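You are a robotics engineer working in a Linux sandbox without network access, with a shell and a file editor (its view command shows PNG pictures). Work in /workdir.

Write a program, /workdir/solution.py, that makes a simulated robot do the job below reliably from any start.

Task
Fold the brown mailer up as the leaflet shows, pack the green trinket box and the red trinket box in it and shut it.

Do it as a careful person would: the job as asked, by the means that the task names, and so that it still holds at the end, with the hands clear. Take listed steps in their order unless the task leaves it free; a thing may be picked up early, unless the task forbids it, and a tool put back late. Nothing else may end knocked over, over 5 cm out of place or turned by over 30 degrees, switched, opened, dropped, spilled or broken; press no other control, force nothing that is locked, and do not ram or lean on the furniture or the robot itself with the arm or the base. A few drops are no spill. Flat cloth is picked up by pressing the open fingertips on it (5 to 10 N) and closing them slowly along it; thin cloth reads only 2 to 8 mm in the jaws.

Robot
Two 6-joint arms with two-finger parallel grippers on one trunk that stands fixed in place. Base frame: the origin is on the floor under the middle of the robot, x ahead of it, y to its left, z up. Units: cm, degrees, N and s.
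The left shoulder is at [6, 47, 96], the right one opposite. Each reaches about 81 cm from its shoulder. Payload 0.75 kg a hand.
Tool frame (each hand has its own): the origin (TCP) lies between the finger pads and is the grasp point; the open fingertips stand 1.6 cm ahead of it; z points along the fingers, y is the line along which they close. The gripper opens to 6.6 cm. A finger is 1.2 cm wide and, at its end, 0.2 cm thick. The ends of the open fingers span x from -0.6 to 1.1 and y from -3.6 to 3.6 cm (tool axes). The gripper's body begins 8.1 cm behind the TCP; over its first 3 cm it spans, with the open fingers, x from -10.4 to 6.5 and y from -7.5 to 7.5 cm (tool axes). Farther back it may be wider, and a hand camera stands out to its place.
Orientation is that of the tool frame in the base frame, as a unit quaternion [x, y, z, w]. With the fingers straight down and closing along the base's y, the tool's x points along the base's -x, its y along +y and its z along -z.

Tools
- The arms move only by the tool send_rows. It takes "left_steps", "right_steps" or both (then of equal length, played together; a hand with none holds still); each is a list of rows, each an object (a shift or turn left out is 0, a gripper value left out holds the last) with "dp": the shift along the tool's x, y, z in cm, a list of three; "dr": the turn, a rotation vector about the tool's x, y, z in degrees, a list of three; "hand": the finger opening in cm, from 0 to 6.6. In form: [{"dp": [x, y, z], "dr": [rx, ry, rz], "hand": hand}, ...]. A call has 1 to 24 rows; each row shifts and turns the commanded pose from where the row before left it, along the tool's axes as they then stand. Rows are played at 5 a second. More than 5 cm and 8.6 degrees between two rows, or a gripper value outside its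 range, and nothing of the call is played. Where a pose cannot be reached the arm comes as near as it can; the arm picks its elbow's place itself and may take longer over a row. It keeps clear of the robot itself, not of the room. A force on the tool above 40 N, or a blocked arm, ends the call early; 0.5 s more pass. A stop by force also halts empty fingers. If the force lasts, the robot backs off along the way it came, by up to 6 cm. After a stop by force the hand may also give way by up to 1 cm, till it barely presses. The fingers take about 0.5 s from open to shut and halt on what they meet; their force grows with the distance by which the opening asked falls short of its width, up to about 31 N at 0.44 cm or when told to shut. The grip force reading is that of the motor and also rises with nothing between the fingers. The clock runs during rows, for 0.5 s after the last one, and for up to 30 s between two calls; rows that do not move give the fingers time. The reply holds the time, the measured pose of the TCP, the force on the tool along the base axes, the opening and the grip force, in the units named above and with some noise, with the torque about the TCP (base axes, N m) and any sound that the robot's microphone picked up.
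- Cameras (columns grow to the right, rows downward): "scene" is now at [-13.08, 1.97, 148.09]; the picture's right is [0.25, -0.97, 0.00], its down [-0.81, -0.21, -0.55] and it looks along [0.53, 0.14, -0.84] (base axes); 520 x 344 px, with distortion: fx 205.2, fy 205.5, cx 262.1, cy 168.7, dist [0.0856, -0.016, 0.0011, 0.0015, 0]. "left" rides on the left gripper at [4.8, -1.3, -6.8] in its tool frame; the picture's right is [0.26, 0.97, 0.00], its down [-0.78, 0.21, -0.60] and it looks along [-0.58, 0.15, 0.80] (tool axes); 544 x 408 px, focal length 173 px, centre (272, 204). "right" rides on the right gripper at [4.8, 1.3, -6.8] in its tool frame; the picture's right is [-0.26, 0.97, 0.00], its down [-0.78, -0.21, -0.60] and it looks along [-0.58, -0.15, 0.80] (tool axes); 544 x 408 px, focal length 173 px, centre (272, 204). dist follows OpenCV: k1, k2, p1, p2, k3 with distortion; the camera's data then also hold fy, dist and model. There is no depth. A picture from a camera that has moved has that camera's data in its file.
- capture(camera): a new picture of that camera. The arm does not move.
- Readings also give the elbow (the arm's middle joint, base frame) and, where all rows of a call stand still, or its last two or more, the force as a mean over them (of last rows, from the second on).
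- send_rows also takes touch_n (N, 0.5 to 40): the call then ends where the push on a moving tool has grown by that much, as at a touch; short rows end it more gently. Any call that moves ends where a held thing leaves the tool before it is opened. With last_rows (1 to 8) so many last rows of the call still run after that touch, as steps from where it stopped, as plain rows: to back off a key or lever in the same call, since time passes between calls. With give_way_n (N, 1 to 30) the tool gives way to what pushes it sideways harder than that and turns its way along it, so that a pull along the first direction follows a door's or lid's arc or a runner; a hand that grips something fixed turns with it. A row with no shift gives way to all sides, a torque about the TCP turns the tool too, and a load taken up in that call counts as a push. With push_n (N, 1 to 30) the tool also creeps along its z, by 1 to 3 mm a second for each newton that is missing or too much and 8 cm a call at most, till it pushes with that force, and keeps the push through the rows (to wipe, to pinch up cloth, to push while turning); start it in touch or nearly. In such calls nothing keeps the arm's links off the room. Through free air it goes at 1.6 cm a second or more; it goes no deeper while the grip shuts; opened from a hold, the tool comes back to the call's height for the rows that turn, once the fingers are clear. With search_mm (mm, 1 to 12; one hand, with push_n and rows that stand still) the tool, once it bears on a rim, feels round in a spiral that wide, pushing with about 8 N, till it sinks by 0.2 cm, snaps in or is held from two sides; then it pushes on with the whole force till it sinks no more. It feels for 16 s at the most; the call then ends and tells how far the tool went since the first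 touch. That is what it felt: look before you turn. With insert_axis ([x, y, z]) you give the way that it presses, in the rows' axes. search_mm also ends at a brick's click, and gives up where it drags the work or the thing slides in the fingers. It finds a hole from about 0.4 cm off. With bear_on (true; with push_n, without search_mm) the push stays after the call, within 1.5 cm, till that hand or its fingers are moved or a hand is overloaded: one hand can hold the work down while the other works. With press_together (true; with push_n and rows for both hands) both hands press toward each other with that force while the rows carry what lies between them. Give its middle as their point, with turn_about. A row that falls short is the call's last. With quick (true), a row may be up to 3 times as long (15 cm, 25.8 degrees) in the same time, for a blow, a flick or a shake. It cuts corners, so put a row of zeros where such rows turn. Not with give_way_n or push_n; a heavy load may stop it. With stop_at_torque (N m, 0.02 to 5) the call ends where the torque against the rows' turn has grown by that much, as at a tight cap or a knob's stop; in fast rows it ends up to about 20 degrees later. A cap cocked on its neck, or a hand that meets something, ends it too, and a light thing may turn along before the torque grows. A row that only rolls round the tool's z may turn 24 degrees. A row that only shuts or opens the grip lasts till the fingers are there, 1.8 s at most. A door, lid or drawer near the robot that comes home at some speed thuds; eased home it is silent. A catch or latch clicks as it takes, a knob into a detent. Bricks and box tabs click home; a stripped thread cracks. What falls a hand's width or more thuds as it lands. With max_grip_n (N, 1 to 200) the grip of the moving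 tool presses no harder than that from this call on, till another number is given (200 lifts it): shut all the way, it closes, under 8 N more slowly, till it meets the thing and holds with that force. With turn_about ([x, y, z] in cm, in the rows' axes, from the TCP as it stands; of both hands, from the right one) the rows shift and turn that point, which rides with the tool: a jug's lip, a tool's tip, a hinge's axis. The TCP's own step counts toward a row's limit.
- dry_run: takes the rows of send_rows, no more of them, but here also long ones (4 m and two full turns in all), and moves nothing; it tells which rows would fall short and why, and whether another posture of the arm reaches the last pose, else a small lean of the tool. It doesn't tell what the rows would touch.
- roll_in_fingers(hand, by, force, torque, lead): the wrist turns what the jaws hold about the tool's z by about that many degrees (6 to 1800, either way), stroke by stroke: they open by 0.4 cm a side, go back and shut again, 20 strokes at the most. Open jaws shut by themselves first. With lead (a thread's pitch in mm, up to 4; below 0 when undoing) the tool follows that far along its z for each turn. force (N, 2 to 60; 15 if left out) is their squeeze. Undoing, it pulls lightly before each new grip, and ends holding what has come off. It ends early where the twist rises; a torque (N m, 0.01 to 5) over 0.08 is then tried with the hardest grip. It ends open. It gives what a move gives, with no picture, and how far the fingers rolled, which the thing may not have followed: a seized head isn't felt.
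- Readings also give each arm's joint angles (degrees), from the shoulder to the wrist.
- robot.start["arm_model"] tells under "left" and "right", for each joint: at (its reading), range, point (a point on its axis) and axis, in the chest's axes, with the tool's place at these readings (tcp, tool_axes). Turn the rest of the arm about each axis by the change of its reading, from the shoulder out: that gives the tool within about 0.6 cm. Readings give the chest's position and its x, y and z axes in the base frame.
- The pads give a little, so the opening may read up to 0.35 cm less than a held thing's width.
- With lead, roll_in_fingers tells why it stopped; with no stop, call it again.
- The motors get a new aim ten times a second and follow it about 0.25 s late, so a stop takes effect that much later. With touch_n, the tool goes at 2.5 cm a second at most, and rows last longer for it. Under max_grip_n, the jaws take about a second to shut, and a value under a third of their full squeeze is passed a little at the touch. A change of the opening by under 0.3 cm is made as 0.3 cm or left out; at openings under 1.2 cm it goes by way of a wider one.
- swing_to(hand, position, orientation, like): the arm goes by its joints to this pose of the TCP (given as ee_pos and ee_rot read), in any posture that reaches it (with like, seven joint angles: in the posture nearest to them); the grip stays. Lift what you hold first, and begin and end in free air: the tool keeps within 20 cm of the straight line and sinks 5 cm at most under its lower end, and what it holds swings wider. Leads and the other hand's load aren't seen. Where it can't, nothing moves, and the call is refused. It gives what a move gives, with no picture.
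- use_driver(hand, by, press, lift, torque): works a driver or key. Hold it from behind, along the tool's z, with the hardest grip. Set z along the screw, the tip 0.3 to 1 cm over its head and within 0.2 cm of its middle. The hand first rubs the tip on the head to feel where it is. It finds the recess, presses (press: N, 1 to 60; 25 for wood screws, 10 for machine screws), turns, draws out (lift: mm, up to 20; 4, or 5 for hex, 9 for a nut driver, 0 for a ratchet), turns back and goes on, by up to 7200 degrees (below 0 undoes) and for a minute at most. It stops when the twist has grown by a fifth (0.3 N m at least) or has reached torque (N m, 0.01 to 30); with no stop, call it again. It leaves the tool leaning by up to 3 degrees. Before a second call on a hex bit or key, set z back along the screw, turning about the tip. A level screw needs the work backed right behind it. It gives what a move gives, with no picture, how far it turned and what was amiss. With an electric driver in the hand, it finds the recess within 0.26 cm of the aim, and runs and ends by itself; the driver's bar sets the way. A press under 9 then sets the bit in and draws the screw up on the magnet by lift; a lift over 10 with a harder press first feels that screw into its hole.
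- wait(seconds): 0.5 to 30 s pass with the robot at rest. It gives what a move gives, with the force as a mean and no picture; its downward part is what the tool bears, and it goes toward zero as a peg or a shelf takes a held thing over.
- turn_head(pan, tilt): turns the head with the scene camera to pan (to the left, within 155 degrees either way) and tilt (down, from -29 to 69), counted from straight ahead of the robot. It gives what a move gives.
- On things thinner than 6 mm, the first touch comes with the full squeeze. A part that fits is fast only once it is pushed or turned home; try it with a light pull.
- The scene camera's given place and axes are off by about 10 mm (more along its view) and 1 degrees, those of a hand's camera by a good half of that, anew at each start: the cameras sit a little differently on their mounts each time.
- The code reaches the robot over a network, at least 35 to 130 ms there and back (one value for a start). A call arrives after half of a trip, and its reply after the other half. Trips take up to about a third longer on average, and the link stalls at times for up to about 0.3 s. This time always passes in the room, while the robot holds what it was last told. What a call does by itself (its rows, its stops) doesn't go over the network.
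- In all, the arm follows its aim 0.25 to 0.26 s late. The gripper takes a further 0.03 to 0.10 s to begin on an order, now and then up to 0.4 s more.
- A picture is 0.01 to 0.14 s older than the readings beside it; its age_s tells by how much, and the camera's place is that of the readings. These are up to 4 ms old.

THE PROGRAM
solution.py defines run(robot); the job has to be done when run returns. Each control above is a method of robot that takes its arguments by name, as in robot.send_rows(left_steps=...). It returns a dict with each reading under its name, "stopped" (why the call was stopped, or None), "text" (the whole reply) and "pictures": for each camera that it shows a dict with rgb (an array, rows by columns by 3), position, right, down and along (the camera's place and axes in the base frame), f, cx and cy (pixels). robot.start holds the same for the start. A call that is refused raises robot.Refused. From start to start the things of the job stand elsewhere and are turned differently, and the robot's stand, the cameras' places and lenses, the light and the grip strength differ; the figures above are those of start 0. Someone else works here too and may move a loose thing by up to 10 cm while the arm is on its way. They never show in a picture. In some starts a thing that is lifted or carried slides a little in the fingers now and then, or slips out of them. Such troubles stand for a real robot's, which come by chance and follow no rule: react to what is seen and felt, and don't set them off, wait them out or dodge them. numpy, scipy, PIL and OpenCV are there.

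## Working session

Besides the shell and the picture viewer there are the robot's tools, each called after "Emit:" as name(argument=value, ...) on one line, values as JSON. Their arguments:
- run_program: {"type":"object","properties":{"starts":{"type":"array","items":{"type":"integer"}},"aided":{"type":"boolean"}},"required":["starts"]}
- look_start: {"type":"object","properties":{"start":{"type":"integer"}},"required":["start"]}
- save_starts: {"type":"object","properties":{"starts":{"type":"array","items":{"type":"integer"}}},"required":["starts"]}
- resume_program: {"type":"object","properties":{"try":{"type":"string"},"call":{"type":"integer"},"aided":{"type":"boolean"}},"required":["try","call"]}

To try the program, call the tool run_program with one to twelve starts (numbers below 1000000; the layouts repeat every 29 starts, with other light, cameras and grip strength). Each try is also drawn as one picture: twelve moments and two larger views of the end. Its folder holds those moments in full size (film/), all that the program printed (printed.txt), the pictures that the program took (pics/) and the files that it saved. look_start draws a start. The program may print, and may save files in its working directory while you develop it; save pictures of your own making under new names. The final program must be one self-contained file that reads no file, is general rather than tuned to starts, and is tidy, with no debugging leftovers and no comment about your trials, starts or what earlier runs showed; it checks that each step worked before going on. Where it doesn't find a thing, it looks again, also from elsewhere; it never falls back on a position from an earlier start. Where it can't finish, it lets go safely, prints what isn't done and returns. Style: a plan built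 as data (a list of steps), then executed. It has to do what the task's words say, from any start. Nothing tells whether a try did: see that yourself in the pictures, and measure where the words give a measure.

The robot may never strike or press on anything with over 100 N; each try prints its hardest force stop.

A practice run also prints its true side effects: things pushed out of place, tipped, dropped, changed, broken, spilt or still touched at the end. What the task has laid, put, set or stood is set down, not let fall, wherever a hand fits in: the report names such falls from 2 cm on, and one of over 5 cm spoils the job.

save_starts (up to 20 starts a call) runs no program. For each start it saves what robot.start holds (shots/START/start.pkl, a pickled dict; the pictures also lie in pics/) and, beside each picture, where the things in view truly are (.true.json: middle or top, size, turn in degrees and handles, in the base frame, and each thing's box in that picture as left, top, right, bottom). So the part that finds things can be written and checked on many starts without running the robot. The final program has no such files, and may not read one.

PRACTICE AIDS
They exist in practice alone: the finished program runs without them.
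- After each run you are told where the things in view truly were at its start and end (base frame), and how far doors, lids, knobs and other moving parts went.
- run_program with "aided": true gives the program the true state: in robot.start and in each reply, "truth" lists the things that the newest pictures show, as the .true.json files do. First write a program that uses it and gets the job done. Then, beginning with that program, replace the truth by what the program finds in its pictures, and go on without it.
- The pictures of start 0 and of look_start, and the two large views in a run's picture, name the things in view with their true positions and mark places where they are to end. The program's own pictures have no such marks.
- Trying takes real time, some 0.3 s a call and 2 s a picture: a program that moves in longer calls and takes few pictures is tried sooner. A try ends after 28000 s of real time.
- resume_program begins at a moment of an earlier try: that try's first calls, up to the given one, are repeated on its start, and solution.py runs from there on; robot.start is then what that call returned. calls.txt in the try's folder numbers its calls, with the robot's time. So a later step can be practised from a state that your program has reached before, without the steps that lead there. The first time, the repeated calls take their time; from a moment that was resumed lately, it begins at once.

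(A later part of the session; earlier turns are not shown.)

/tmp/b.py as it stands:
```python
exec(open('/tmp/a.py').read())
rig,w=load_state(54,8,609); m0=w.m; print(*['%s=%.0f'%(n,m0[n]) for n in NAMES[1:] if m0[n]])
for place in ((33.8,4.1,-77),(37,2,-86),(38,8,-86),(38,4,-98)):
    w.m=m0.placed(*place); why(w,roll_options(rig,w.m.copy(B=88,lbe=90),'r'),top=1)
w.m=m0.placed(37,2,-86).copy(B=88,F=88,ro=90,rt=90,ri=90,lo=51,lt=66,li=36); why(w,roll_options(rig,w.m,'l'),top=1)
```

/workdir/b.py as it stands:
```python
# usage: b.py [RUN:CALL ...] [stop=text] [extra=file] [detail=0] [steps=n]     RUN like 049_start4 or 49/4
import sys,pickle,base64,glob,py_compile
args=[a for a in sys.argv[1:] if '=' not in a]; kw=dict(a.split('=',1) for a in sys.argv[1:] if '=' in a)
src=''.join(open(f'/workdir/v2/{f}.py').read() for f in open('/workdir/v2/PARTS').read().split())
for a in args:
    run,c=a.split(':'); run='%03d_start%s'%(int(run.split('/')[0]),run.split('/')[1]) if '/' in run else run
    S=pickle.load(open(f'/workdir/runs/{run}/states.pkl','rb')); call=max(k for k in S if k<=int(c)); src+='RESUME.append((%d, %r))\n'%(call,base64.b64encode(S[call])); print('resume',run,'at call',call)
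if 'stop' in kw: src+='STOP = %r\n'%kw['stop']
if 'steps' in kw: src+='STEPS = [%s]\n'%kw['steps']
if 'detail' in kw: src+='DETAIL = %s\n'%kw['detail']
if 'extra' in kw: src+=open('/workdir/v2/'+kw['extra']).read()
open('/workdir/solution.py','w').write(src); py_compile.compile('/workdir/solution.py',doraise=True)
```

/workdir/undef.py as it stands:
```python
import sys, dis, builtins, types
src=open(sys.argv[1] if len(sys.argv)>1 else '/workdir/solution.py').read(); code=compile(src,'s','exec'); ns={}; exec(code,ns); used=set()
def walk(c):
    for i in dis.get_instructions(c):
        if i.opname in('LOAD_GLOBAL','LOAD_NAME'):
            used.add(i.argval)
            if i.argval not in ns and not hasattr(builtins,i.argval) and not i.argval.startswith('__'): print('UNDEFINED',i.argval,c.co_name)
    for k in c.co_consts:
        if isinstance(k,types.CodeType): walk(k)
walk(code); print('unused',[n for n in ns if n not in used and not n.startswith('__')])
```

```bash
cd /workdir/v2; cat lid.py; cat steps.py; cat main.py
```

```text
def wing_options(rig, m, wing):
    shapes = [m.copy(**{wing: t}) for t in angles_to(m[wing], 172, 18)]
    turns = [(lean / 100, lambda R, shape, lean=lean: rot(lean * ramp(shape[wing], 0, 170) * np.cross(shape.axes(wing)[:, 2], UP)) @ R) for lean in (18, 32)]
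    return round_options(rig, m, wing, (hand_of(wing) * 10.6, 18.9), shapes, turns, (0, 14, 28, 42))
def lid_holds(a, m, cloud, spots):
    """The jaws reach over the tuck flap, take the upright lid and press it down."""
    def make(x, R):
        p = m.at('L', x, 20.6)
        return [Mark(p - 7.5 * R[:, 2], R, 2.6, m, alone=True), Mark(p, R, 2.6, m, ('L', 'T'), alone=True), Mark(p, R, 0.3, cloud, ('L', 'T'))]
    for (cost, x), side, flip in itertools.product(spots, (0, 15, -15, 28, -28, 40, -40), (1, -1)):
        yield option(cost + (side / 40) ** 2, a, make, x, m.axes('L') @ rot([0, 0, side]) @ frame([0, -1, 0], y=[0, 0, flip]))
def plan_wing(rig, w, wing):
    spots = [(0.08 * x, -hand_of(wing) * x) for x in (0, 2, 4)]
    return choose_pair(rig, w, wing_options(rig, w.m, wing), lambda a, stroke: lid_holds(a, w.m, joined([k.m for k in stroke.marks]), spots))
def fold_wing(rig, w, stroke, wing): push_round(rig, w, stroke, wing, lambda m: wing_options(rig, m, wing), 12)

TUCK_BEND = (0, 0), (5, 11), (8, 24), (8, 39), (8, 54), (8, 69), (8, 82), (6, 62), (3, 42)
def plan_tuck(rig, w):
    """The jaws take the tuck flap of the upright lid and bend it forward."""
    m = w.m; shapes = [m.copy(L=max(lid, m['L']), T=max(flap, m['T'])) for lid, flap in TUCK_BEND]
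    def make(x, side, flip):
        marks = []
        for i, shape in enumerate(shapes):
            R = shape.axes('T') @ rot([0, 0, side]) @ frame([0, -1, 0], y=[0, 0, flip]); p, crease = shape.at('T', x, 23.9), shape.at('T', x, 21.91)
            rest = m if i < 7 else m.copy(T=38); lid, flap = (moment(n, shape[n], rest[n]) for n in 'LT')
            _, y, z = (crease - shape.at('L', x, 10.94)) @ m.R; down = 8 * ramp(shape['L'], 60, 5); force = m.R @ [0, (flap - lid - down * y) / z, -down]
            marks.append(Mark(p, R, 0.3, shape, ('T',), wrench(force, moment=(flap - np.cross(p - crease, force) @ m.R[:, 0]) * m.R[:, 0])))
        first, last = marks[0], marks[-1]
        return [Mark(first.p - 5 * first.R[:, 2], first.R, 2.6, m), Mark(first.p, first.R, 2.6, m, ('T',)), *marks, Mark(last.p - 5 * last.R[:, 2], last.R, 2.6, last.m)]
    return choose(w, [option(0.1 * abs(x) + (side / 50) ** 2, a, make, x, side, flip)
                      for a, x, side, flip in itertools.product(rig.arms, (0, 3, -3), (0, 10, -10, 20, -20, 35, -35, 50, -50, 60, -60), (1, -1))])
def fold_tuck(rig, w, stroke):
    a = stroke.arm; begin(rig, w, stroke); take(rig, a, stroke.marks[1]); trace(rig, a, 'grip', True)
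    follow(rig, a, gripping(stroke.marks[2:-1]), 0); release(rig, a, 2.6, 5.5)

SPAN = 3.2
BENDING = (8, 46), (12, 56), (14, 68), (15, 80), (15, 92), (15, 103)
LOWERING = (17, 114), (27, 114), (37, 114), (46, 114), (54, 114), (61, 114), (67, 114), (72, 113)
PRESSING = (72, 102, 26, 4.6), (73, 100, 12, 5.6), (75, 98, 0, 6.2), (83, 94, 0, 6.2), (91, 89, 0, 6.2)
def fingertip_mark(shape, panel, y, R, opening, finger, force):
    return Mark(bearing(shape, panel, 0, y, R, opening, finger), R, opening, shape, ('L', 'T', 'F'), wrench(force, R[:, 1] * finger * opening / 2))
def squeezing_mark(shape, attitude, tighter=0.0):
    """The jaws hold the corner between the lid and its tuck flap, and bear straight down on it."""
    flap, lid = shape.at('T', 0, 21.91 + SPAN, -THICK / 2), shape.at('L', 0, 21.91 - SPAN, -THICK / 2); middle = (flap + lid) / 2
    tilt = shape.R @ rot([shape['L'] + shape['T'] / 2 - 90, 0, 0]); down = min(6.0, 23 / ((shape.at('L', 0, 10.94) - middle) @ shape.R[:, 1]))
    return Mark(middle - lowest(attitude, 0) * tilt[:, 2], tilt @ attitude, np.linalg.norm(flap - lid) - 0.15 - tighter, shape, ('L', 'T', 'F'), -down * UP)
def plan_lid(rig, w):
    """The open jaws straddle the tuck flap's crease. The front finger bends the flap under, and the jaws carry it down inside the front wall.
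    Then the rear finger presses the lid home."""
    m = w.m; bending = [m] + [m.copy(L=max(lid, m['L'] + lid / 4), T=flap) for lid, flap in BENDING if flap > m['T'] + 4]; lowest_lid = bending[-1]['L'] + 2
    lowering = [m.copy(L=max(lid, lowest_lid), T=flap) for lid, flap in LOWERING]
    def make(side, flip, first):
        attitude = rot([0, side, 0]) @ frame(-UP, y=[0, flip, 0]); tilted = lambda tilt: m.R @ rot([tilt, 0, 0]) @ attitude
        marks = [fingertip_mark(shape, 'T', 21.91 + SPAN, tilted(max(first, shape['L'] - 30)), 4.6, -flip, bending_force(m, shape, 'LT', shape.at('T', 0, 21.91 + SPAN), softness=0.05)) for shape in bending]
        marks += [squeezing_mark(shape, attitude) for shape in lowering]
        marks += [fingertip_mark(m.copy(L=lid, T=flap), 'L', 21.91 - SPAN, tilted(tilt), opening, flip, -4 * UP) for lid, flap, tilt, opening in PRESSING]
        start, R = marks[0].p + m.axes('T') @ [0, 0, -0.8], marks[0].R
        return [Mark(start - 3 * R[:, 2], R, 4.6, m), Mark(start, R, 4.6, m, ('T',)), *marks]
    return choose(w, [option((side / 40) ** 2 + (first + 15) / 20, a, make, side, flip, first)
                      for a, side, flip, first in itertools.product(rig.arms, (0, 10, -10, 20, -20, 30, -30, 40, -40), (1, -1), (-15, -8))])
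def shut_lid(rig, w, stroke):
    a, marks = stroke.arm, stroke.marks; gripped, last = len(marks) - len(LOWERING) - len(PRESSING), marks[-1]; halfway = gripped + 4
    begin(rig, w, stroke); rig.move(a, [marks[1]], speed=1.5); rig.settle(a); follow(rig, a, marks[2:gripped], 1.5, max_grip_n=200); follow(rig, a, marks[gripped:halfway], 1.0)
    w.m = marks[halfway - 1].m; glance(rig, w, L=6, T=12); log('    seen L %.0f T %.0f' % (w.m['L'], w.m['T']))
    if a.squeeze < 2.5: raise Slipped('the tuck flap has left the jaws')
    follow(rig, a, marks[halfway:], 2.0); rig.move(a, [pushing(last, 3 * last.load)], speed=0.4); trace(rig, a, 'press', True); withdraw(rig, a, 4 * UP)
def plan_press(rig, w):
    m, shut = w.m, w.m.copy(L=91, T=89)
    def make(R):
        return [Mark(bearing(m, 'L', 0, 19, R) + 3 * UP, R, 0, m), Mark(bearing(shut, 'L', 0, 19, R), R, 0, shut, ('L', 'T'))]
    efforts = [(lean, a, R, reach_cost(a, m.at('L', 0, 19), R)) for a in rig.arms for lean, R in attitudes((0, 14), 90)]
    return choose(w, [option(lean / 20, a, make, R, counted=effort) for lean, a, R, effort in efforts if effort < 3])
def press_lid(rig, w, stroke):
    """The shut fingers press the lid down near its front edge."""
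    hold_down(rig, w, stroke, 10); trace(rig, stroke.arm, 'pressed', True); let_go(rig, stroke)

Step = collections.namedtuple('Step', 'what stage plan action subject result done')
def side_steps(side, word, stage):
    flap = side + 'o', side + 't', side + 'i'; shape = lambda *angles, **more: dict(zip(flap, angles), **more)
    return [Step('lift the %s side flap off the table' % word, stage, plan_lift, lift, (flap[2], 82), shape(5, 20, 4), lambda w: not lying(w.m, flap[2]) or rolled_in(w.m, side)),
            Step('raise the %s outer wall' % word, stage, plan_lift, lift, (flap[2], 82), shape(35, 30, 5), lambda w: w.m[flap[0]] > 27),
            Step('roll the %s inner wall over the ears' % word, stage, plan_roll, roll_side, (side,), shape(90, 90, 90, F=89, B=88), lambda w: rolled_in(w.m, side)),
            Step('press the %s wall home' % word, stage, plan_seat, seat, (side,), shape(90, 90, 90), lambda w: seated(w, side))]
def ear_step(ear, words, **more):
    return Step('fold the %s ear in' % words, 'walls', plan_ear, fold_ear, (ear,), {ear: 90, **more}, lambda w: w.m[ear] > (74 if ear[1] == 'f' else 80) or w.m[ear[0] + 'o'] > 24)
def wing_step(wing, word):
    return Step('fold the %s lid wing' % word, 'box', plan_wing, fold_wing, (wing,), {wing: 89}, lambda w: w.m[wing] > 80 or w.m['L'] > 68)
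PLAN = [Step('draw the board aside', None, None, park, (), {}, lambda w: w.parked or w.tries['draw the board aside'] > 2),
        Step('lift the front wall off the table', 'blank', plan_lift, lift, ('F', 160), dict(F=13), lambda w: not lying(w.m, 'F')),
        Step('raise the front wall', 'blank', plan_lift, lift, ('F', 160), dict(F=80, lfe=-25, rfe=-25), lambda w: w.m['F'] > 62),
        Step('lift a back ear as a handle', 'blank', plan_lift, lift, ('lbe', 172), dict(lbe=13), lambda w: not lying(w.m, 'lbe') or w.m['B'] > 15),
        Step('crease that ear', 'blank', plan_lift, lift, ('lbe', 172), dict(lbe=88), lambda w: w.m['lbe'] > 72 or w.m['B'] > 15),
        Step('raise the back wall', 'blank', plan_back, raise_back, (), dict(B=45), lambda w: w.m['B'] > 36 or w.m['rbe'] > 45),
        ear_step('rbe', 'right back', B=35), ear_step('rfe', 'right front', F=85), ear_step('lfe', 'left front', F=85),
        *side_steps('r', 'right', 'walls'), *side_steps('l', 'left', 'box'),
        *[Step('pack the %s trinket box' % which, 'box', None, pack, (), {}, lambda w, n=n: len(w.packed) >= n) for n, which in ((1, 'first'), (2, 'second'))],
        wing_step('lw', 'left'), wing_step('rw', 'right'),
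        Step('fold the tuck flap', 'box', plan_tuck, fold_tuck, (), dict(T=36), lambda w: w.m['T'] > 22 or w.m['L'] > 68),
        Step('tuck the lid in', 'box', plan_lid, shut_lid, (), dict(L=90, T=89), lambda w: w.m['L'] > 68),
        Step('press the lid shut', 'box', plan_press, press_lid, (), dict(L=91, T=89), lambda w: w.m['L'] > 82),
        Step('put the board back', 'box', None, put_back, (), {}, lambda w: w.board_home and board_is_back(w))]

def recover(rig, w):
    """Stop pushing, let go of the mailer and draw the hands back from it."""
    near = [a for a in rig.arms if np.linalg.norm(cloud_of(w.m)[0] - a.pose()[0], axis=1).min() < 7 or w.room(Posture(a, a.q, a.opening)) < 1.0]
    for a in rig.arms: a.gripping, a.held = False, None
    with contextlib.suppress(Trouble):
        if near: rig.play({a: [(a.q, min(6.6, a.opening + 1.5) if a.opening > 0.1 else None, np.zeros(3))] * 3 for a in near}, max_grip_n=200)
    for a in near:
        with contextlib.suppress(Trouble): withdraw(rig, a, -6 * a.pose()[1][:, 2])
def attempt(rig, w, step, ahead, settled):
    """One go at a step, or at sliding the mailer to where the steps ahead can be done. Returns whether the step itself was tried."""
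    if not settled:
        path = better_place(rig, w, ahead)
        if path:
            slide(rig, w, path); return False
    stroke = step.plan(rig, w, *step.subject) if step.plan else None
    if stroke: describe(w, stroke)
    heard = rig.clicks
    try: step.action(rig, w, stroke, *step.subject)
    finally: w.clicks[step.subject[0] if step.subject else None] += rig.clicks - heard
    w.m = w.m.copy(**step.result)
    return True
def execute(rig, w, plan):
    while True:
        todo = [step for step in plan if not step.done(w)]
        if not todo: return
        step = todo[0]; checkpoint(rig, w); log('##', step.what, BASE[0] + len(LOG) - 1); before = w.m; settled = w.stage == step.stage; w.tries[step.what] += settled or 0.4
        if w.tries[step.what] > 7: raise Trouble('could not ' + step.what)
        try:
            if attempt(rig, w, step, [later for later in todo if later.stage == step.stage], settled): w.stage = step.stage
        except NoRoom as trouble:
            log('  NOROOM', trouble); w.stage = None; recover(rig, w)
        except Trouble as trouble:
            log('  TROUBLE', trouble); recover(rig, w)
        look(rig, w, {name: (before[name], angle) for name, angle in step.result.items()})
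        if stop_here(step, w): checkpoint(rig, w); return
def run(robot):
    resumed(robot); rig, w = Rig(robot), World(Mailer([40, 10, TABLE_Z + THICK / 2], np.eye(3)))
    try:
        if not restore(rig, w): survey(rig, w); look(rig, w, {})
        execute(rig, w, PLAN)
    except (Trouble, Lost) as trouble: log('GIVE UP', trouble)
    except Exception: log(traceback.format_exc())
    finally: save_log()
```

```bash
cd /workdir && python3 b.py 56/5:966 56/7:985 56/10:890 56/15:922 56/19:919 56/21:828 56/27:904 && cd /tmp && python3 /workdir/undef.py; cat /workdir/v2/rec.py | head -80
```

```text
resume 056_start5 at call 966
resume 056_start7 at call 985
resume 056_start10 at call 890
resume 056_start15 at call 922
resume 056_start19 at call 919
resume 056_start21 at call 828
resume 056_start27 at call 904
unused ['PLATFORM', 'run', 'sys', 'unpack_view', 'overlay', 'why']

import pickle, time, traceback, base64, sys
np.set_printoptions(precision=2, suppress=True, linewidth=200)
LOG = []; OUT = []; HEARD = []; WORLD = []; BASE = [0]; LOOKS = []; TRUTH = {}; SEEN = {}; T0 = time.time(); STATES = {}
RESUME = []; STOP = None; STEPS = [999]; OVERRIDE = False; DETAIL = True
def log(*a):
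    if not OUT: OUT.append(open('out.txt', 'w', buffering=1))
    print(*a, file=OUT[0])
def record(rig, rep):
    HEARD.extend(l for l in rep.get('text', '').split('\n') if any(x in l.lower() for x in ('sound', 'hear', 'click', 'thud')))
    TRUTH.update({t['name']: dict(t, stamp=len(LOG)) for t in rep.get('truth', [])})
    LOG.append(({k: v for k, v in rep.items() if k not in ('text', 'pictures')}, {a.h: (a.q.copy(), getattr(a, 'goal', None)) for a in rig.arms}))
def save_log():
    log('END calls %d real %.0f s cpu %.0f s' % (len(LOG), time.time() - T0, time.process_time())); pickle.dump(LOG, open('log.pkl', 'wb')); pickle.dump(LOOKS, open('looks.pkl', 'wb')); pickle.dump(STATES, open('states.pkl', 'wb'))
SHORT = {'front wall': 'F', 'back wall': 'B', 'lid': 'L', 'tuck flap': 'T'}
for _s in ('left', 'right'):
    for _n, _a in [('front ear', 'fe'), ('back ear', 'be'), ('outer wall', 'o'), ('wall top', 't'), ('inner wall', 'i'), ('lid wing', 'w')]:
        SHORT[_s + ' ' + _n] = _s[0] + _a
def angles(full=False):
    T = {t['name'].replace('brown mailer', '').strip() or 'floor': t for t in TRUTH.values()}
    new = {SHORT[n]: t['now'] for n, t in sorted(T.items()) if n in SHORT and abs(t['now'] - (0 if full else SEEN.get(SHORT[n], 0))) > (2.4 if full else 1.4)}; SEEN.update(new)
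    s = ' '.join('%s=%.0f' % x for x in new.items())
    if 'floor' in T:
        f = T['floor']; x = np.r_[f['centre'][:2], f['yaw'] / 8, f['tilt'] / 8]
        if full or abs(x - SEEN.get('floor', 0)).max() > 0.12: SEEN['floor'] = x; s += ' |%s %.0f' % (fmt(f['centre'][:2]), f['yaw']) + (' t%d' % f['tilt'] if f['tilt'] else '')
    return s
def fmt(v, k=1): return ' '.join('%.*f' % (k, round(x, k) + 0.0) for x in v)
def trace(rig, a, tag='', shoot=False):
    if not DETAIL and not shoot: return
    ACTED[0] = len(LOG)
    m = WORLD[0].m; p, R = a.pose(); g, G = a.pose(a.goal); o = m.pos * [1, 1, 0] + TABLE_Z * UP
    log('    %s %s%d [%s] e[%s] F[%s] o%.1f g%.0f' % (tag, a.h[0], BASE[0] + len(LOG) - 1, fmt((p - o) @ m.R), fmt((p - g) @ m.R * 10, 0), fmt(a.force @ m.R, 0), a.opening, a.squeeze), angles(), *HEARD); HEARD.clear()
def plain(m): return m.pos.copy(), m.R.copy(), m.ang.copy()
def state_of(rig, w):
    return pickle.dumps(([{k: getattr(a, k) for k in ('zero', 'base', 'tip', 'cam_p', 'cam_R', 'sag', 'side', 'load', 'goal', 'planted', 'cmd')} for a in rig.arms], rig.head, dict(w.__dict__, m=plain(w.m)), [plain(x) for x in LAST]))
def checkpoint(rig, w): STATES[BASE[0] + len(LOG) - 1] = state_of(rig, w)
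def resumed(robot):
    if RESUME: robot.start = robot.wait(seconds=0.5)
def restore(rig, w):
    WORLD[:] = [w]
    if not RESUME: return False
    states = [(c, pickle.loads(base64.b64decode(x))) for c, x in RESUME]
    call, (arms, rig.head, d, last) = min(states, key=lambda s: sum(abs(x['goal'] - a.q).sum() for a, x in zip(rig.arms, s[1][0])))
    BASE[0] = call + 1; w.__dict__.update(d); w.m = Mailer(*d['m']); LAST[:] = [Mailer(*x) for x in last]; w.tries.clear()
    for a, x in zip(rig.arms, arms): a.__dict__.update(x)
    rig.picture('scene')
    return True
def stop_here(step, w):
    STEPS[0] -= 1
    return STEPS[0] <= 0 or STOP and STOP in step.what and step.done(w)
def pack_view(v):
    return dict(png=cv2.imencode('.png', v.rgb)[1], f=v.f, c=v.c, dist=v.dist, eye=v.eye.copy(), axes=v.axes.copy(), info=v.info, hidden=cv2.imencode('.png', v.hidden)[1], h=v.arm and v.arm.h)
def unpack_view(d):
    v = View(dict(rgb=cv2.imdecode(d['png'], 1), f=d['f'][0], fy=d['f'][1], cx=d['c'][0] + 0.5, cy=d['c'][1] + 0.5, dist=d['dist']), d['eye'], d['axes']); v.info = d['info']; v.hidden = cv2.imdecode(d['hidden'], 0); v.arm = d['h']; v.classify()
    return v
LAST = []; ACTED = [0]
def truth_prior(w, since):
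    fresh = [t for t in TRUTH.values() if t['stamp'] >= since]; base = LAST[0].copy() if LAST else w.m.copy(); base.ang = w.m.ang.copy()
    t = true_mailer(fresh, base); m = (LAST[1] if LAST else w.m).copy(); m.ang = t.ang.copy()
    if LAST: m.pos = m.pos + m.R @ LAST[0].R.T @ (t.pos - LAST[0].pos); m.R = t.R @ LAST[0].R.T @ m.R
    return t, m, [SHORT[n] for n in (x['name'].replace('brown mailer', '').strip() for x in fresh) if n in SHORT]
def watched(rig, w, views, doubt, kind, work):
    entry = dict(kind=kind, call=BASE[0] + len(LOG) - 1, views=[pack_view(v) for v in views], m=plain(w.m), doubt=doubt, truth=dict(TRUTH), things=dict(w.things), packed=set(w.packed), edge=w.edge); LOOKS.append(entry)
    before = w.m; ok = work(); entry['got'] = entry['best'] = plain(w.m)
    if kind == 'still': return ok
    if not TRUTH:
        log('  =>' if kind == 'look' else '    glance', *['%s=%.0f' % (n, w.m[n]) for n in NAMES[1:] if (abs(w.m[n]) > 3 if kind == 'look' else abs(w.m[n] - before[n]) > 3)], '|%s %.0f' % (fmt(w.m.pos[:2]), w.m.yaw), [int(v.support) for v in views]); return ok
    t, prior, fresh = truth_prior(w, ACTED[0] + 2 if kind == 'look' else len(LOG) - 5); d = w.m.ang - prior.ang; off = np.r_[(w.m.pos - prior.pos)[:2], w.m.yaw - prior.yaw]; entry['fresh'] = fresh
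    wrong = abs(d).max() > 12 or abs(off * [1, 1, 0.25]).max() > 0.8; support = [int(v.support) for v in views]
    if wrong and OVERRIDE:
        m = fit(prior, views, {'*': 1.5})[0]; m.ang = (m.ang + prior.ang) / 2; w.m = Mailer(m.pos, Rz(m.yaw), m.ang); ok = True
    entry['best'] = w.m.pos.copy(), w.m.R.copy(), prior.ang
    if kind == 'look' and abs(off * [1, 1, 0.25]).max() < 0.8: LAST[:] = t, w.m.copy()
    log('  =>' if kind == 'look' else '    glance', angles(kind == 'look'), '| fit', fmt(off), support, *['%s%+.0f' % (n, x) for n, x in zip(NAMES, d) if abs(x) > 3], 'WRONG' * int(wrong))
    return ok
def against_truth(w, name, c, yaw):
    t = TRUTH.get(name + ' trinket box')
    if not t: return '[%s] %.0f' % (fmt(c), yaw)
    if not LAST: return '[%s] %.0f true [%s] %.0f' % (fmt(c), yaw, fmt(t['centre']), t['yaw'])
    A = LAST[1].R @ LAST[0].R.T; e = LAST[1].pos + A @ (np.array(t['centre']) - LAST[0].pos); e[2] = t['centre'][2]
```

Emit:
resume_program(try="056_start5", call=966, aided=true)

```text
start 5: the program ran to its end; ended at 1584 s after 90 calls; force stops 0; side effects: none; picture: runs/057_start5/film.png
truly, at the start (base frame, cm): brown mailer middle [41.3, 10.9, 74.1], turned -22.0 degrees; green trinket box middle [66.8, -14.4, 75.7], turned -135.0 degrees; brown mailer inside top [41.5, 11.2, 74.3], turned -22.0 degrees; red trinket box middle [61.5, -19.6, 75.7], turned -135.0 degrees; brown mailer left back ear middle [34.7, 22.4, 74.1], turned to 0.0 degrees (shut 90.0, open 0.0); brown mailer back wall middle [44.5, 18.6, 74.1], turned to -0.0 degrees (shut 90.0, open 0.0); brown mailer left outer wall middle [31.1, 15.0, 74.1], turned to -0.0 degrees (shut 90.0, open 0.0); brown mailer left wall top middle [28.4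, 16.1, 74.1], turned to 0.0 degrees (shut 90.0, open 0.0); brown mailer left lid wing middle [39.1, 29.6, 74.1], turned to 0.0 degrees (shut 90.0, open 0.0); brown mailer left inner wall middle [25.7, 17.2, 74.1], turned to 0.0 degrees (shut 90.0, open 0.0); brown mailer lid middle [47.5, 26.1, 74.1], turned to -0.0 degrees (shut 90.0, open 0.0); brown mailer left front ear middle [28.6, 7.2, 74.1], turned to -0.0 degrees (shut 90.0, open 0.0); brown mailer front wall middle [38.2, 3.2, 74.1], turned to 0.0 degrees (shut 90.0, open 0.0); brown mailer right back ear middle [54.1, 14.5, 74.1], turned to 0.0 degrees (shut 90.0, open 0.0); brown mailer tuck flap middle [50.4, 33.3, 74.1], turned to -0.0 degrees (shut 90.0, open 0.0); brown mailer right lid wing middle [56.0, 22.8, 74.1], turned to 0.0 degrees (shut 90.0, open 0.0)
truly, at the end (base frame, cm): brown mailer left wall top middle [36.5, 9.1, 79.4], turned to 91.7 degrees (shut 90.0, open 0.0); brown mailer right wall top middle [40.5, -6.4, 79.4], turned to 93.1 degrees (shut 90.0, open 0.0); brown mailer left lid wing middle [36.7, 8.3, 77.3], turned to 92.1 degrees (shut 90.0, open 0.0); brown mailer lid middle [38.5, 1.4, 79.2], turned to 91.1 degrees (shut 90.0, open 0.0); brown mailer left outer wall middle [36.4, 9.4, 76.8], turned to 89.5 degrees (shut 90.0, open 0.0); brown mailer left inner wall middle [36.5, 8.7, 76.8], turned to 87.6 degrees (shut 90.0, open 0.0); brown mailer right lid wing middle [40.3, -5.6, 77.3], turned to 90.3 degrees (shut 90.0, open 0.0); brown mailer right outer wall middle [40.6, -6.7, 76.8], turned to 89.5 degrees (shut 90.0, open 0.0); brown mailer right inner wall middle [40.4, -6.0, 76.8], turned to 86.2 degrees (shut 90.0, open 0.0); brown mailer front wall middle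 [33.0, -0.1, 76.8], turned to 89.2 degrees (shut 90.0, open 0.0); brown mailer tuck flap middle [33.2, 0.0, 76.7], turned to 88.4 degrees (shut 90.0, open 0.0); brown mailer back wall middle [43.9, 2.7, 76.8], turned to 91.3 degrees (shut 90.0, open 0.0); goods board middle [64.0, -16.8, 74.3], turned -136.0 degrees
truly, parts that move: brown mailer left back ear turns from 90 (shut) to 0 (open) degrees: 0 at the start, 0 to 172 on the way, 89.5 at the end; brown mailer back wall turns from 90 (shut) to 0 (open) degrees: -0 at the start, -0 to 92.5 on the way, 91.3 at the end; brown mailer left outer wall turns from 90 (shut) to 0 (open) degrees: -0 at the start, -1.6 to 90.5 on the way, 89.5 at the end; brown mailer left wall top turns from 90 (shut) to 0 (open) degrees: 0 at the start, 0 to 98.9 on the way, 91.7 at the end; brown mailer left lid wing turns from 90 (shut) to 0 (open) degrees: 0 at the start, 0 to 172 on the way, 92.1 at the end; brown mailer left inner wall turns from 90 (shut) to 0 (open) degrees: 0 at the start, -0.2 to 105.5 on the way, 87.6 at the end; brown mailer lid turns from 90 (shut) to 0 (open) degrees: -0 at the start, -1.1 to 91.1 on the way, 91.1 at the end; brown mailer left front ear turns from 90 (shut) to 0 (open) degrees: -0 at the start, -42 to 169.2 on the way, 89.5 at the end
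```

View /workdir/runs/057_start5/film.png

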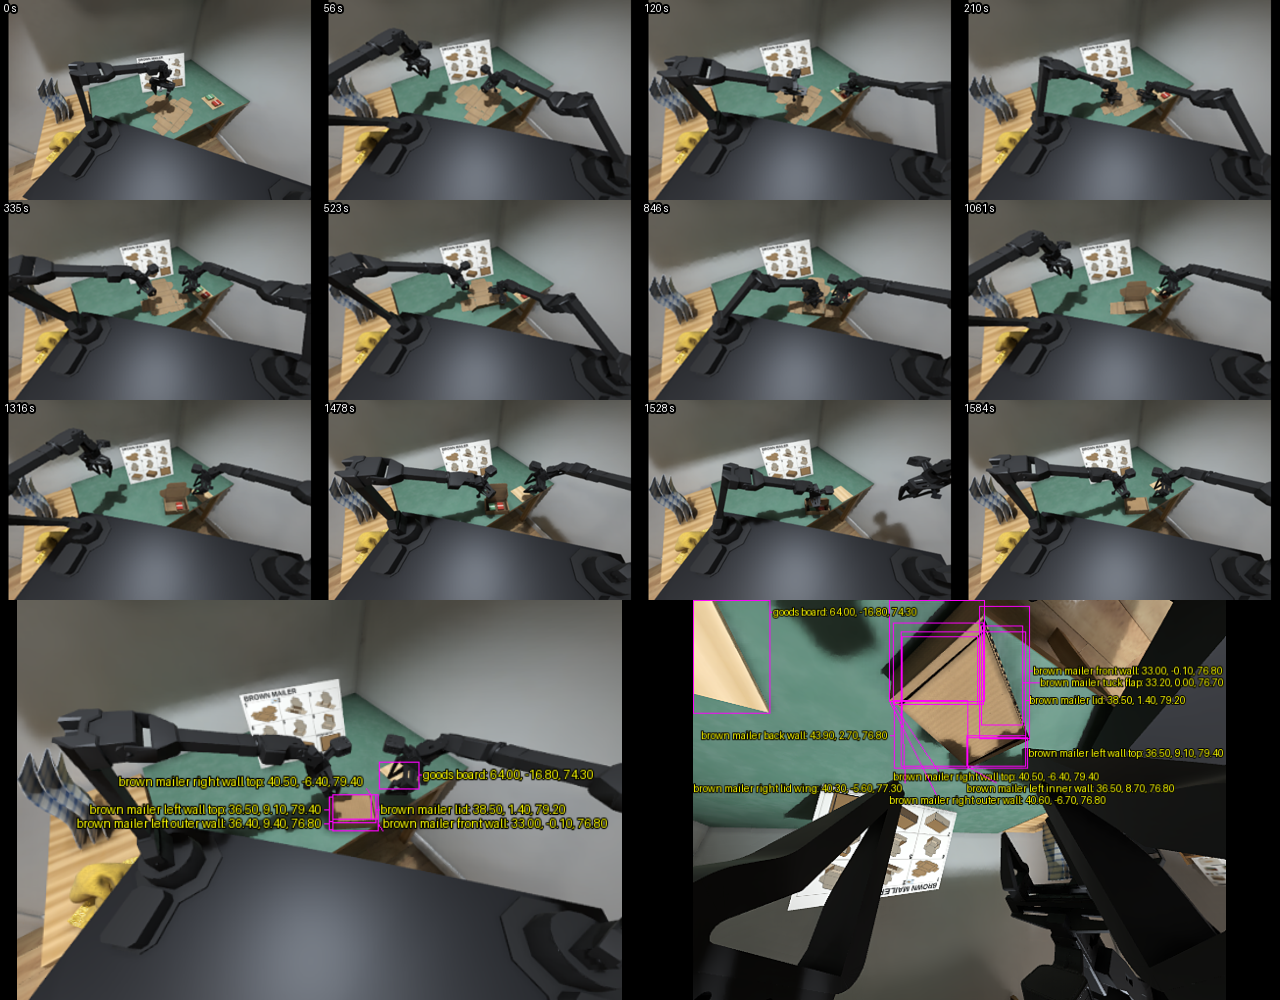

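```bash
cd /workdir; cut -c1-220 runs/057_start5/out.txt
```

```text
## fold the tuck flap 968
  plan left cost 0.1 gap 1.00 z[0.2 0.0 -1.0] x[-1.0 0.0 -0.2] 
    grip l977 [0.0 5.7 18.3] e[0 1 -1] F[1 0 0] o0.2 g21 B=90 F=90 lbe=90 lfe=90 li=88 lw=92 lo=90 lt=92 rbe=90 rfe=90 ri=86 rw=90 ro=90 rt=93 |38.2 1.2 -76
    f x[0 0 0] l978 [0.0 5.6 18.3] e[0 0 -1] F[3 1 5] o0.2 g21 
    f x[0 0 0] l979 [0.0 4.3 18.2] e[0 2 -1] F[5 1 5] o0.2 g21 L=5 T=10 |38.2 1.2 -75
    f x[0 0 0] l980 [0.0 3.2 17.9] e[0 1 0] F[5 0 4] o0.2 g21 L=9 T=20 |38.3 1.2 -76
    f x[0 0 0] l981 [0.0 2.8 17.5] e[0 2 -1] F[0 -1 7] o0.2 g21 T=36 |38.3 1.3 -75
    f x[0 0 0] l982 [0.0 2.5 17.1] e[0 1 -1] F[1 -2 7] o0.2 g21 T=52
    f x[0 0 0] l983 [0.0 2.3 16.7] e[0 2 0] F[2 -1 6] o0.2 g21 T=68
    f x[0 0 0] l984 [0.0 2.4 16.2] e[0 3 0] F[-3 -1 8] o0.2 g21 T=82
    f x[0 0 0] l985 [0.0 2.6 16.9] e[0 0 -1] F[1 0 3] o0.2 g22 T=61
    f x[0 0 0] l986 [0.0 3.7 17.7] e[0 1 -1] F[0 -1 3] o0.2 g21 L=4 T=42
  => B=90 F=90 lbe=90 lfe=90 li=88 lw=92 lo=90 lt=92 rbe=90 rfe=90 ri=86 rw=90 ro=90 rt=93 T=40 |38.3 1.3 -75 | fit 0.1 -0.1 -0.6 [191, 231, 139] rt-3 ri+4 
## tuck the lid in 994
  plan left cost 0.2 gap 1.00 z[0.3 -0.2 -0.9] x[-0.9 -0.1 -0.3] 
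    f x[0 0 0] l1002 [0.1 5.8 18.4] e[1 0 -1] F[8 4 0] o4.6 g0 L=2
    f x[-1 0 0] l1003 [0.0 3.7 17.9] e[0 0 1] F[7 5 1] o4.6 g0 L=8 T=43 |38.1 1.3 -75
    f x[-1 0 0] l1004 [0.0 2.6 17.1] e[0 1 1] F[5 4 2] o4.6 g0 L=11 T=54
    f x[-1 -1 0] l1005 [0.0 2.0 16.2] e[0 2 1] F[5 3 4] o4.6 g0 L=13 T=67
    f x[-1 -1 0] l1006 [0.0 1.4 15.0] e[0 -1 -3] F[-2 -1 5] o4.6 g1 L=16 T=85
    f x[-1 -1 1] l1007 [0.0 1.7 14.5] e[0 1 -2] F[-1 -2 6] o4.6 g1 T=98
    f x[-1 -1 1] l1008 [0.0 1.9 13.8] e[0 1 -3] F[0 -3 5] o4.6 g1 T=111
    f x[0 0 0] l1009 [0.0 1.9 13.6] e[0 3 0] F[-1 -1 6] o3.6 g2 T=117 |38.4 1.3 -75
    f x[-1 -1 0] l1010 [0.2 0.3 12.7] e[2 1 -1] F[6 4 2] o3.6 g3 L=23 T=121 |38.0 1.1 -76
    f x[-1 0 0] l1011 [0.2 -0.9 11.8] e[2 1 1] F[5 3 1] o3.6 g2 L=33
    f x[-1 0 0] l1012 [0.3 -2.0 10.8] e[3 -1 2] F[4 1 2] o3.7 g3 L=42 T=119
    glance  | fit -0.1 -0.2 0.3 [110, 104, 96] rt-3 ri+4 
    seen L 43 T 118
    f x[0 0 0] l1016 [0.0 -2.1 9.8] e[3 -1 3] F[-1 0 4] o3.7 g3 L=50 |38.0 0.9 -76
    f x[-1 0 -1] l1017 [0.0 -2.7 8.7] e[4 -2 2] F[1 0 4] o3.7 g3 L=59 T=117
    f x[-2 0 0] l1018 [-0.1 -2.9 7.6] e[3 -2 0] F[1 -1 4] o3.7 g3 L=66 |38.2 1.0 -76
    f x[-2 0 0] l1019 [0.0 -2.9 6.7] e[3 1 -1] F[0 0 2] o3.6 g2 L=73 T=113 |38.5 1.1 -76
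    f x[-2 0 1] l1020 [-0.4 -3.3 6.5] e[-1 0 -4] F[0 -1 -2] o4.6 g0 L=75 T=100 |38.7 1.3 -76
    f x[-2 0 1] l1021 [-0.4 -4.0 7.0] e[-1 0 -3] F[-1 0 -1] o5.6 g0 
    f x[-1 0 2] l1022 [-0.2 -4.5 7.5] e[1 -1 -2] F[-5 -2 3] o6.2 g0  |38.6 1.3 -75
    f x[-1 0 1] l1023 [-0.1 -4.6 6.5] e[3 1 -1] F[1 2 3] o6.2 g1 L=83 T=96
    f x[-2 0 1] l1024 [-0.1 -4.7 5.5] e[2 1 0] F[0 0 3] o6.2 g1 L=91 T=89
    press l1025 [-0.2 -4.8 5.4] e[1 0 -1] F[5 3 5] o6.3 g1 
  => B=91 F=89 lbe=90 lfe=90 li=88 lw=92 lo=90 lt=92 L=91 rbe=90 rfe=90 ri=86 rw=90 ro=90 rt=93 T=88 |38.5 1.3 -76 | fit -0.2 0.0 0.5 [281, 243, 177] rt-3 ri+4 
## put the board back 1031
    board 1.06 56.1 -17.8 74.6 45
    astray 7.8 1.0 0.0 0.0
  plan right cost 1.6 gap 0.40 z[0.1 0.5 -0.9] x[0.2 0.9 0.5] 
    on r1045 [23.1 12.9 1.1] e[0 1 2] F[0 0 8] o0.0 g16 
    drawn r1046 [23.8 20.5 1.1] e[-3 -1 2] F[1 -9 9] o0.0 g17 
    board 1.02 63.6 -16.8 74.6 45
    astray [0.25 0.   0.  ] 0.0
  => B=91 F=89 lbe=90 lfe=90 li=88 lw=92 lo=90 lt=92 L=91 rbe=90 rfe=90 ri=86 rw=90 ro=90 rt=93 T=88 |38.5 1.3 -76 | fit 0.0 0.0 0.0 [253, 215, 164] T-3 rt-3 ri+4 
END calls 90 real 1655 s cpu 9 s
```

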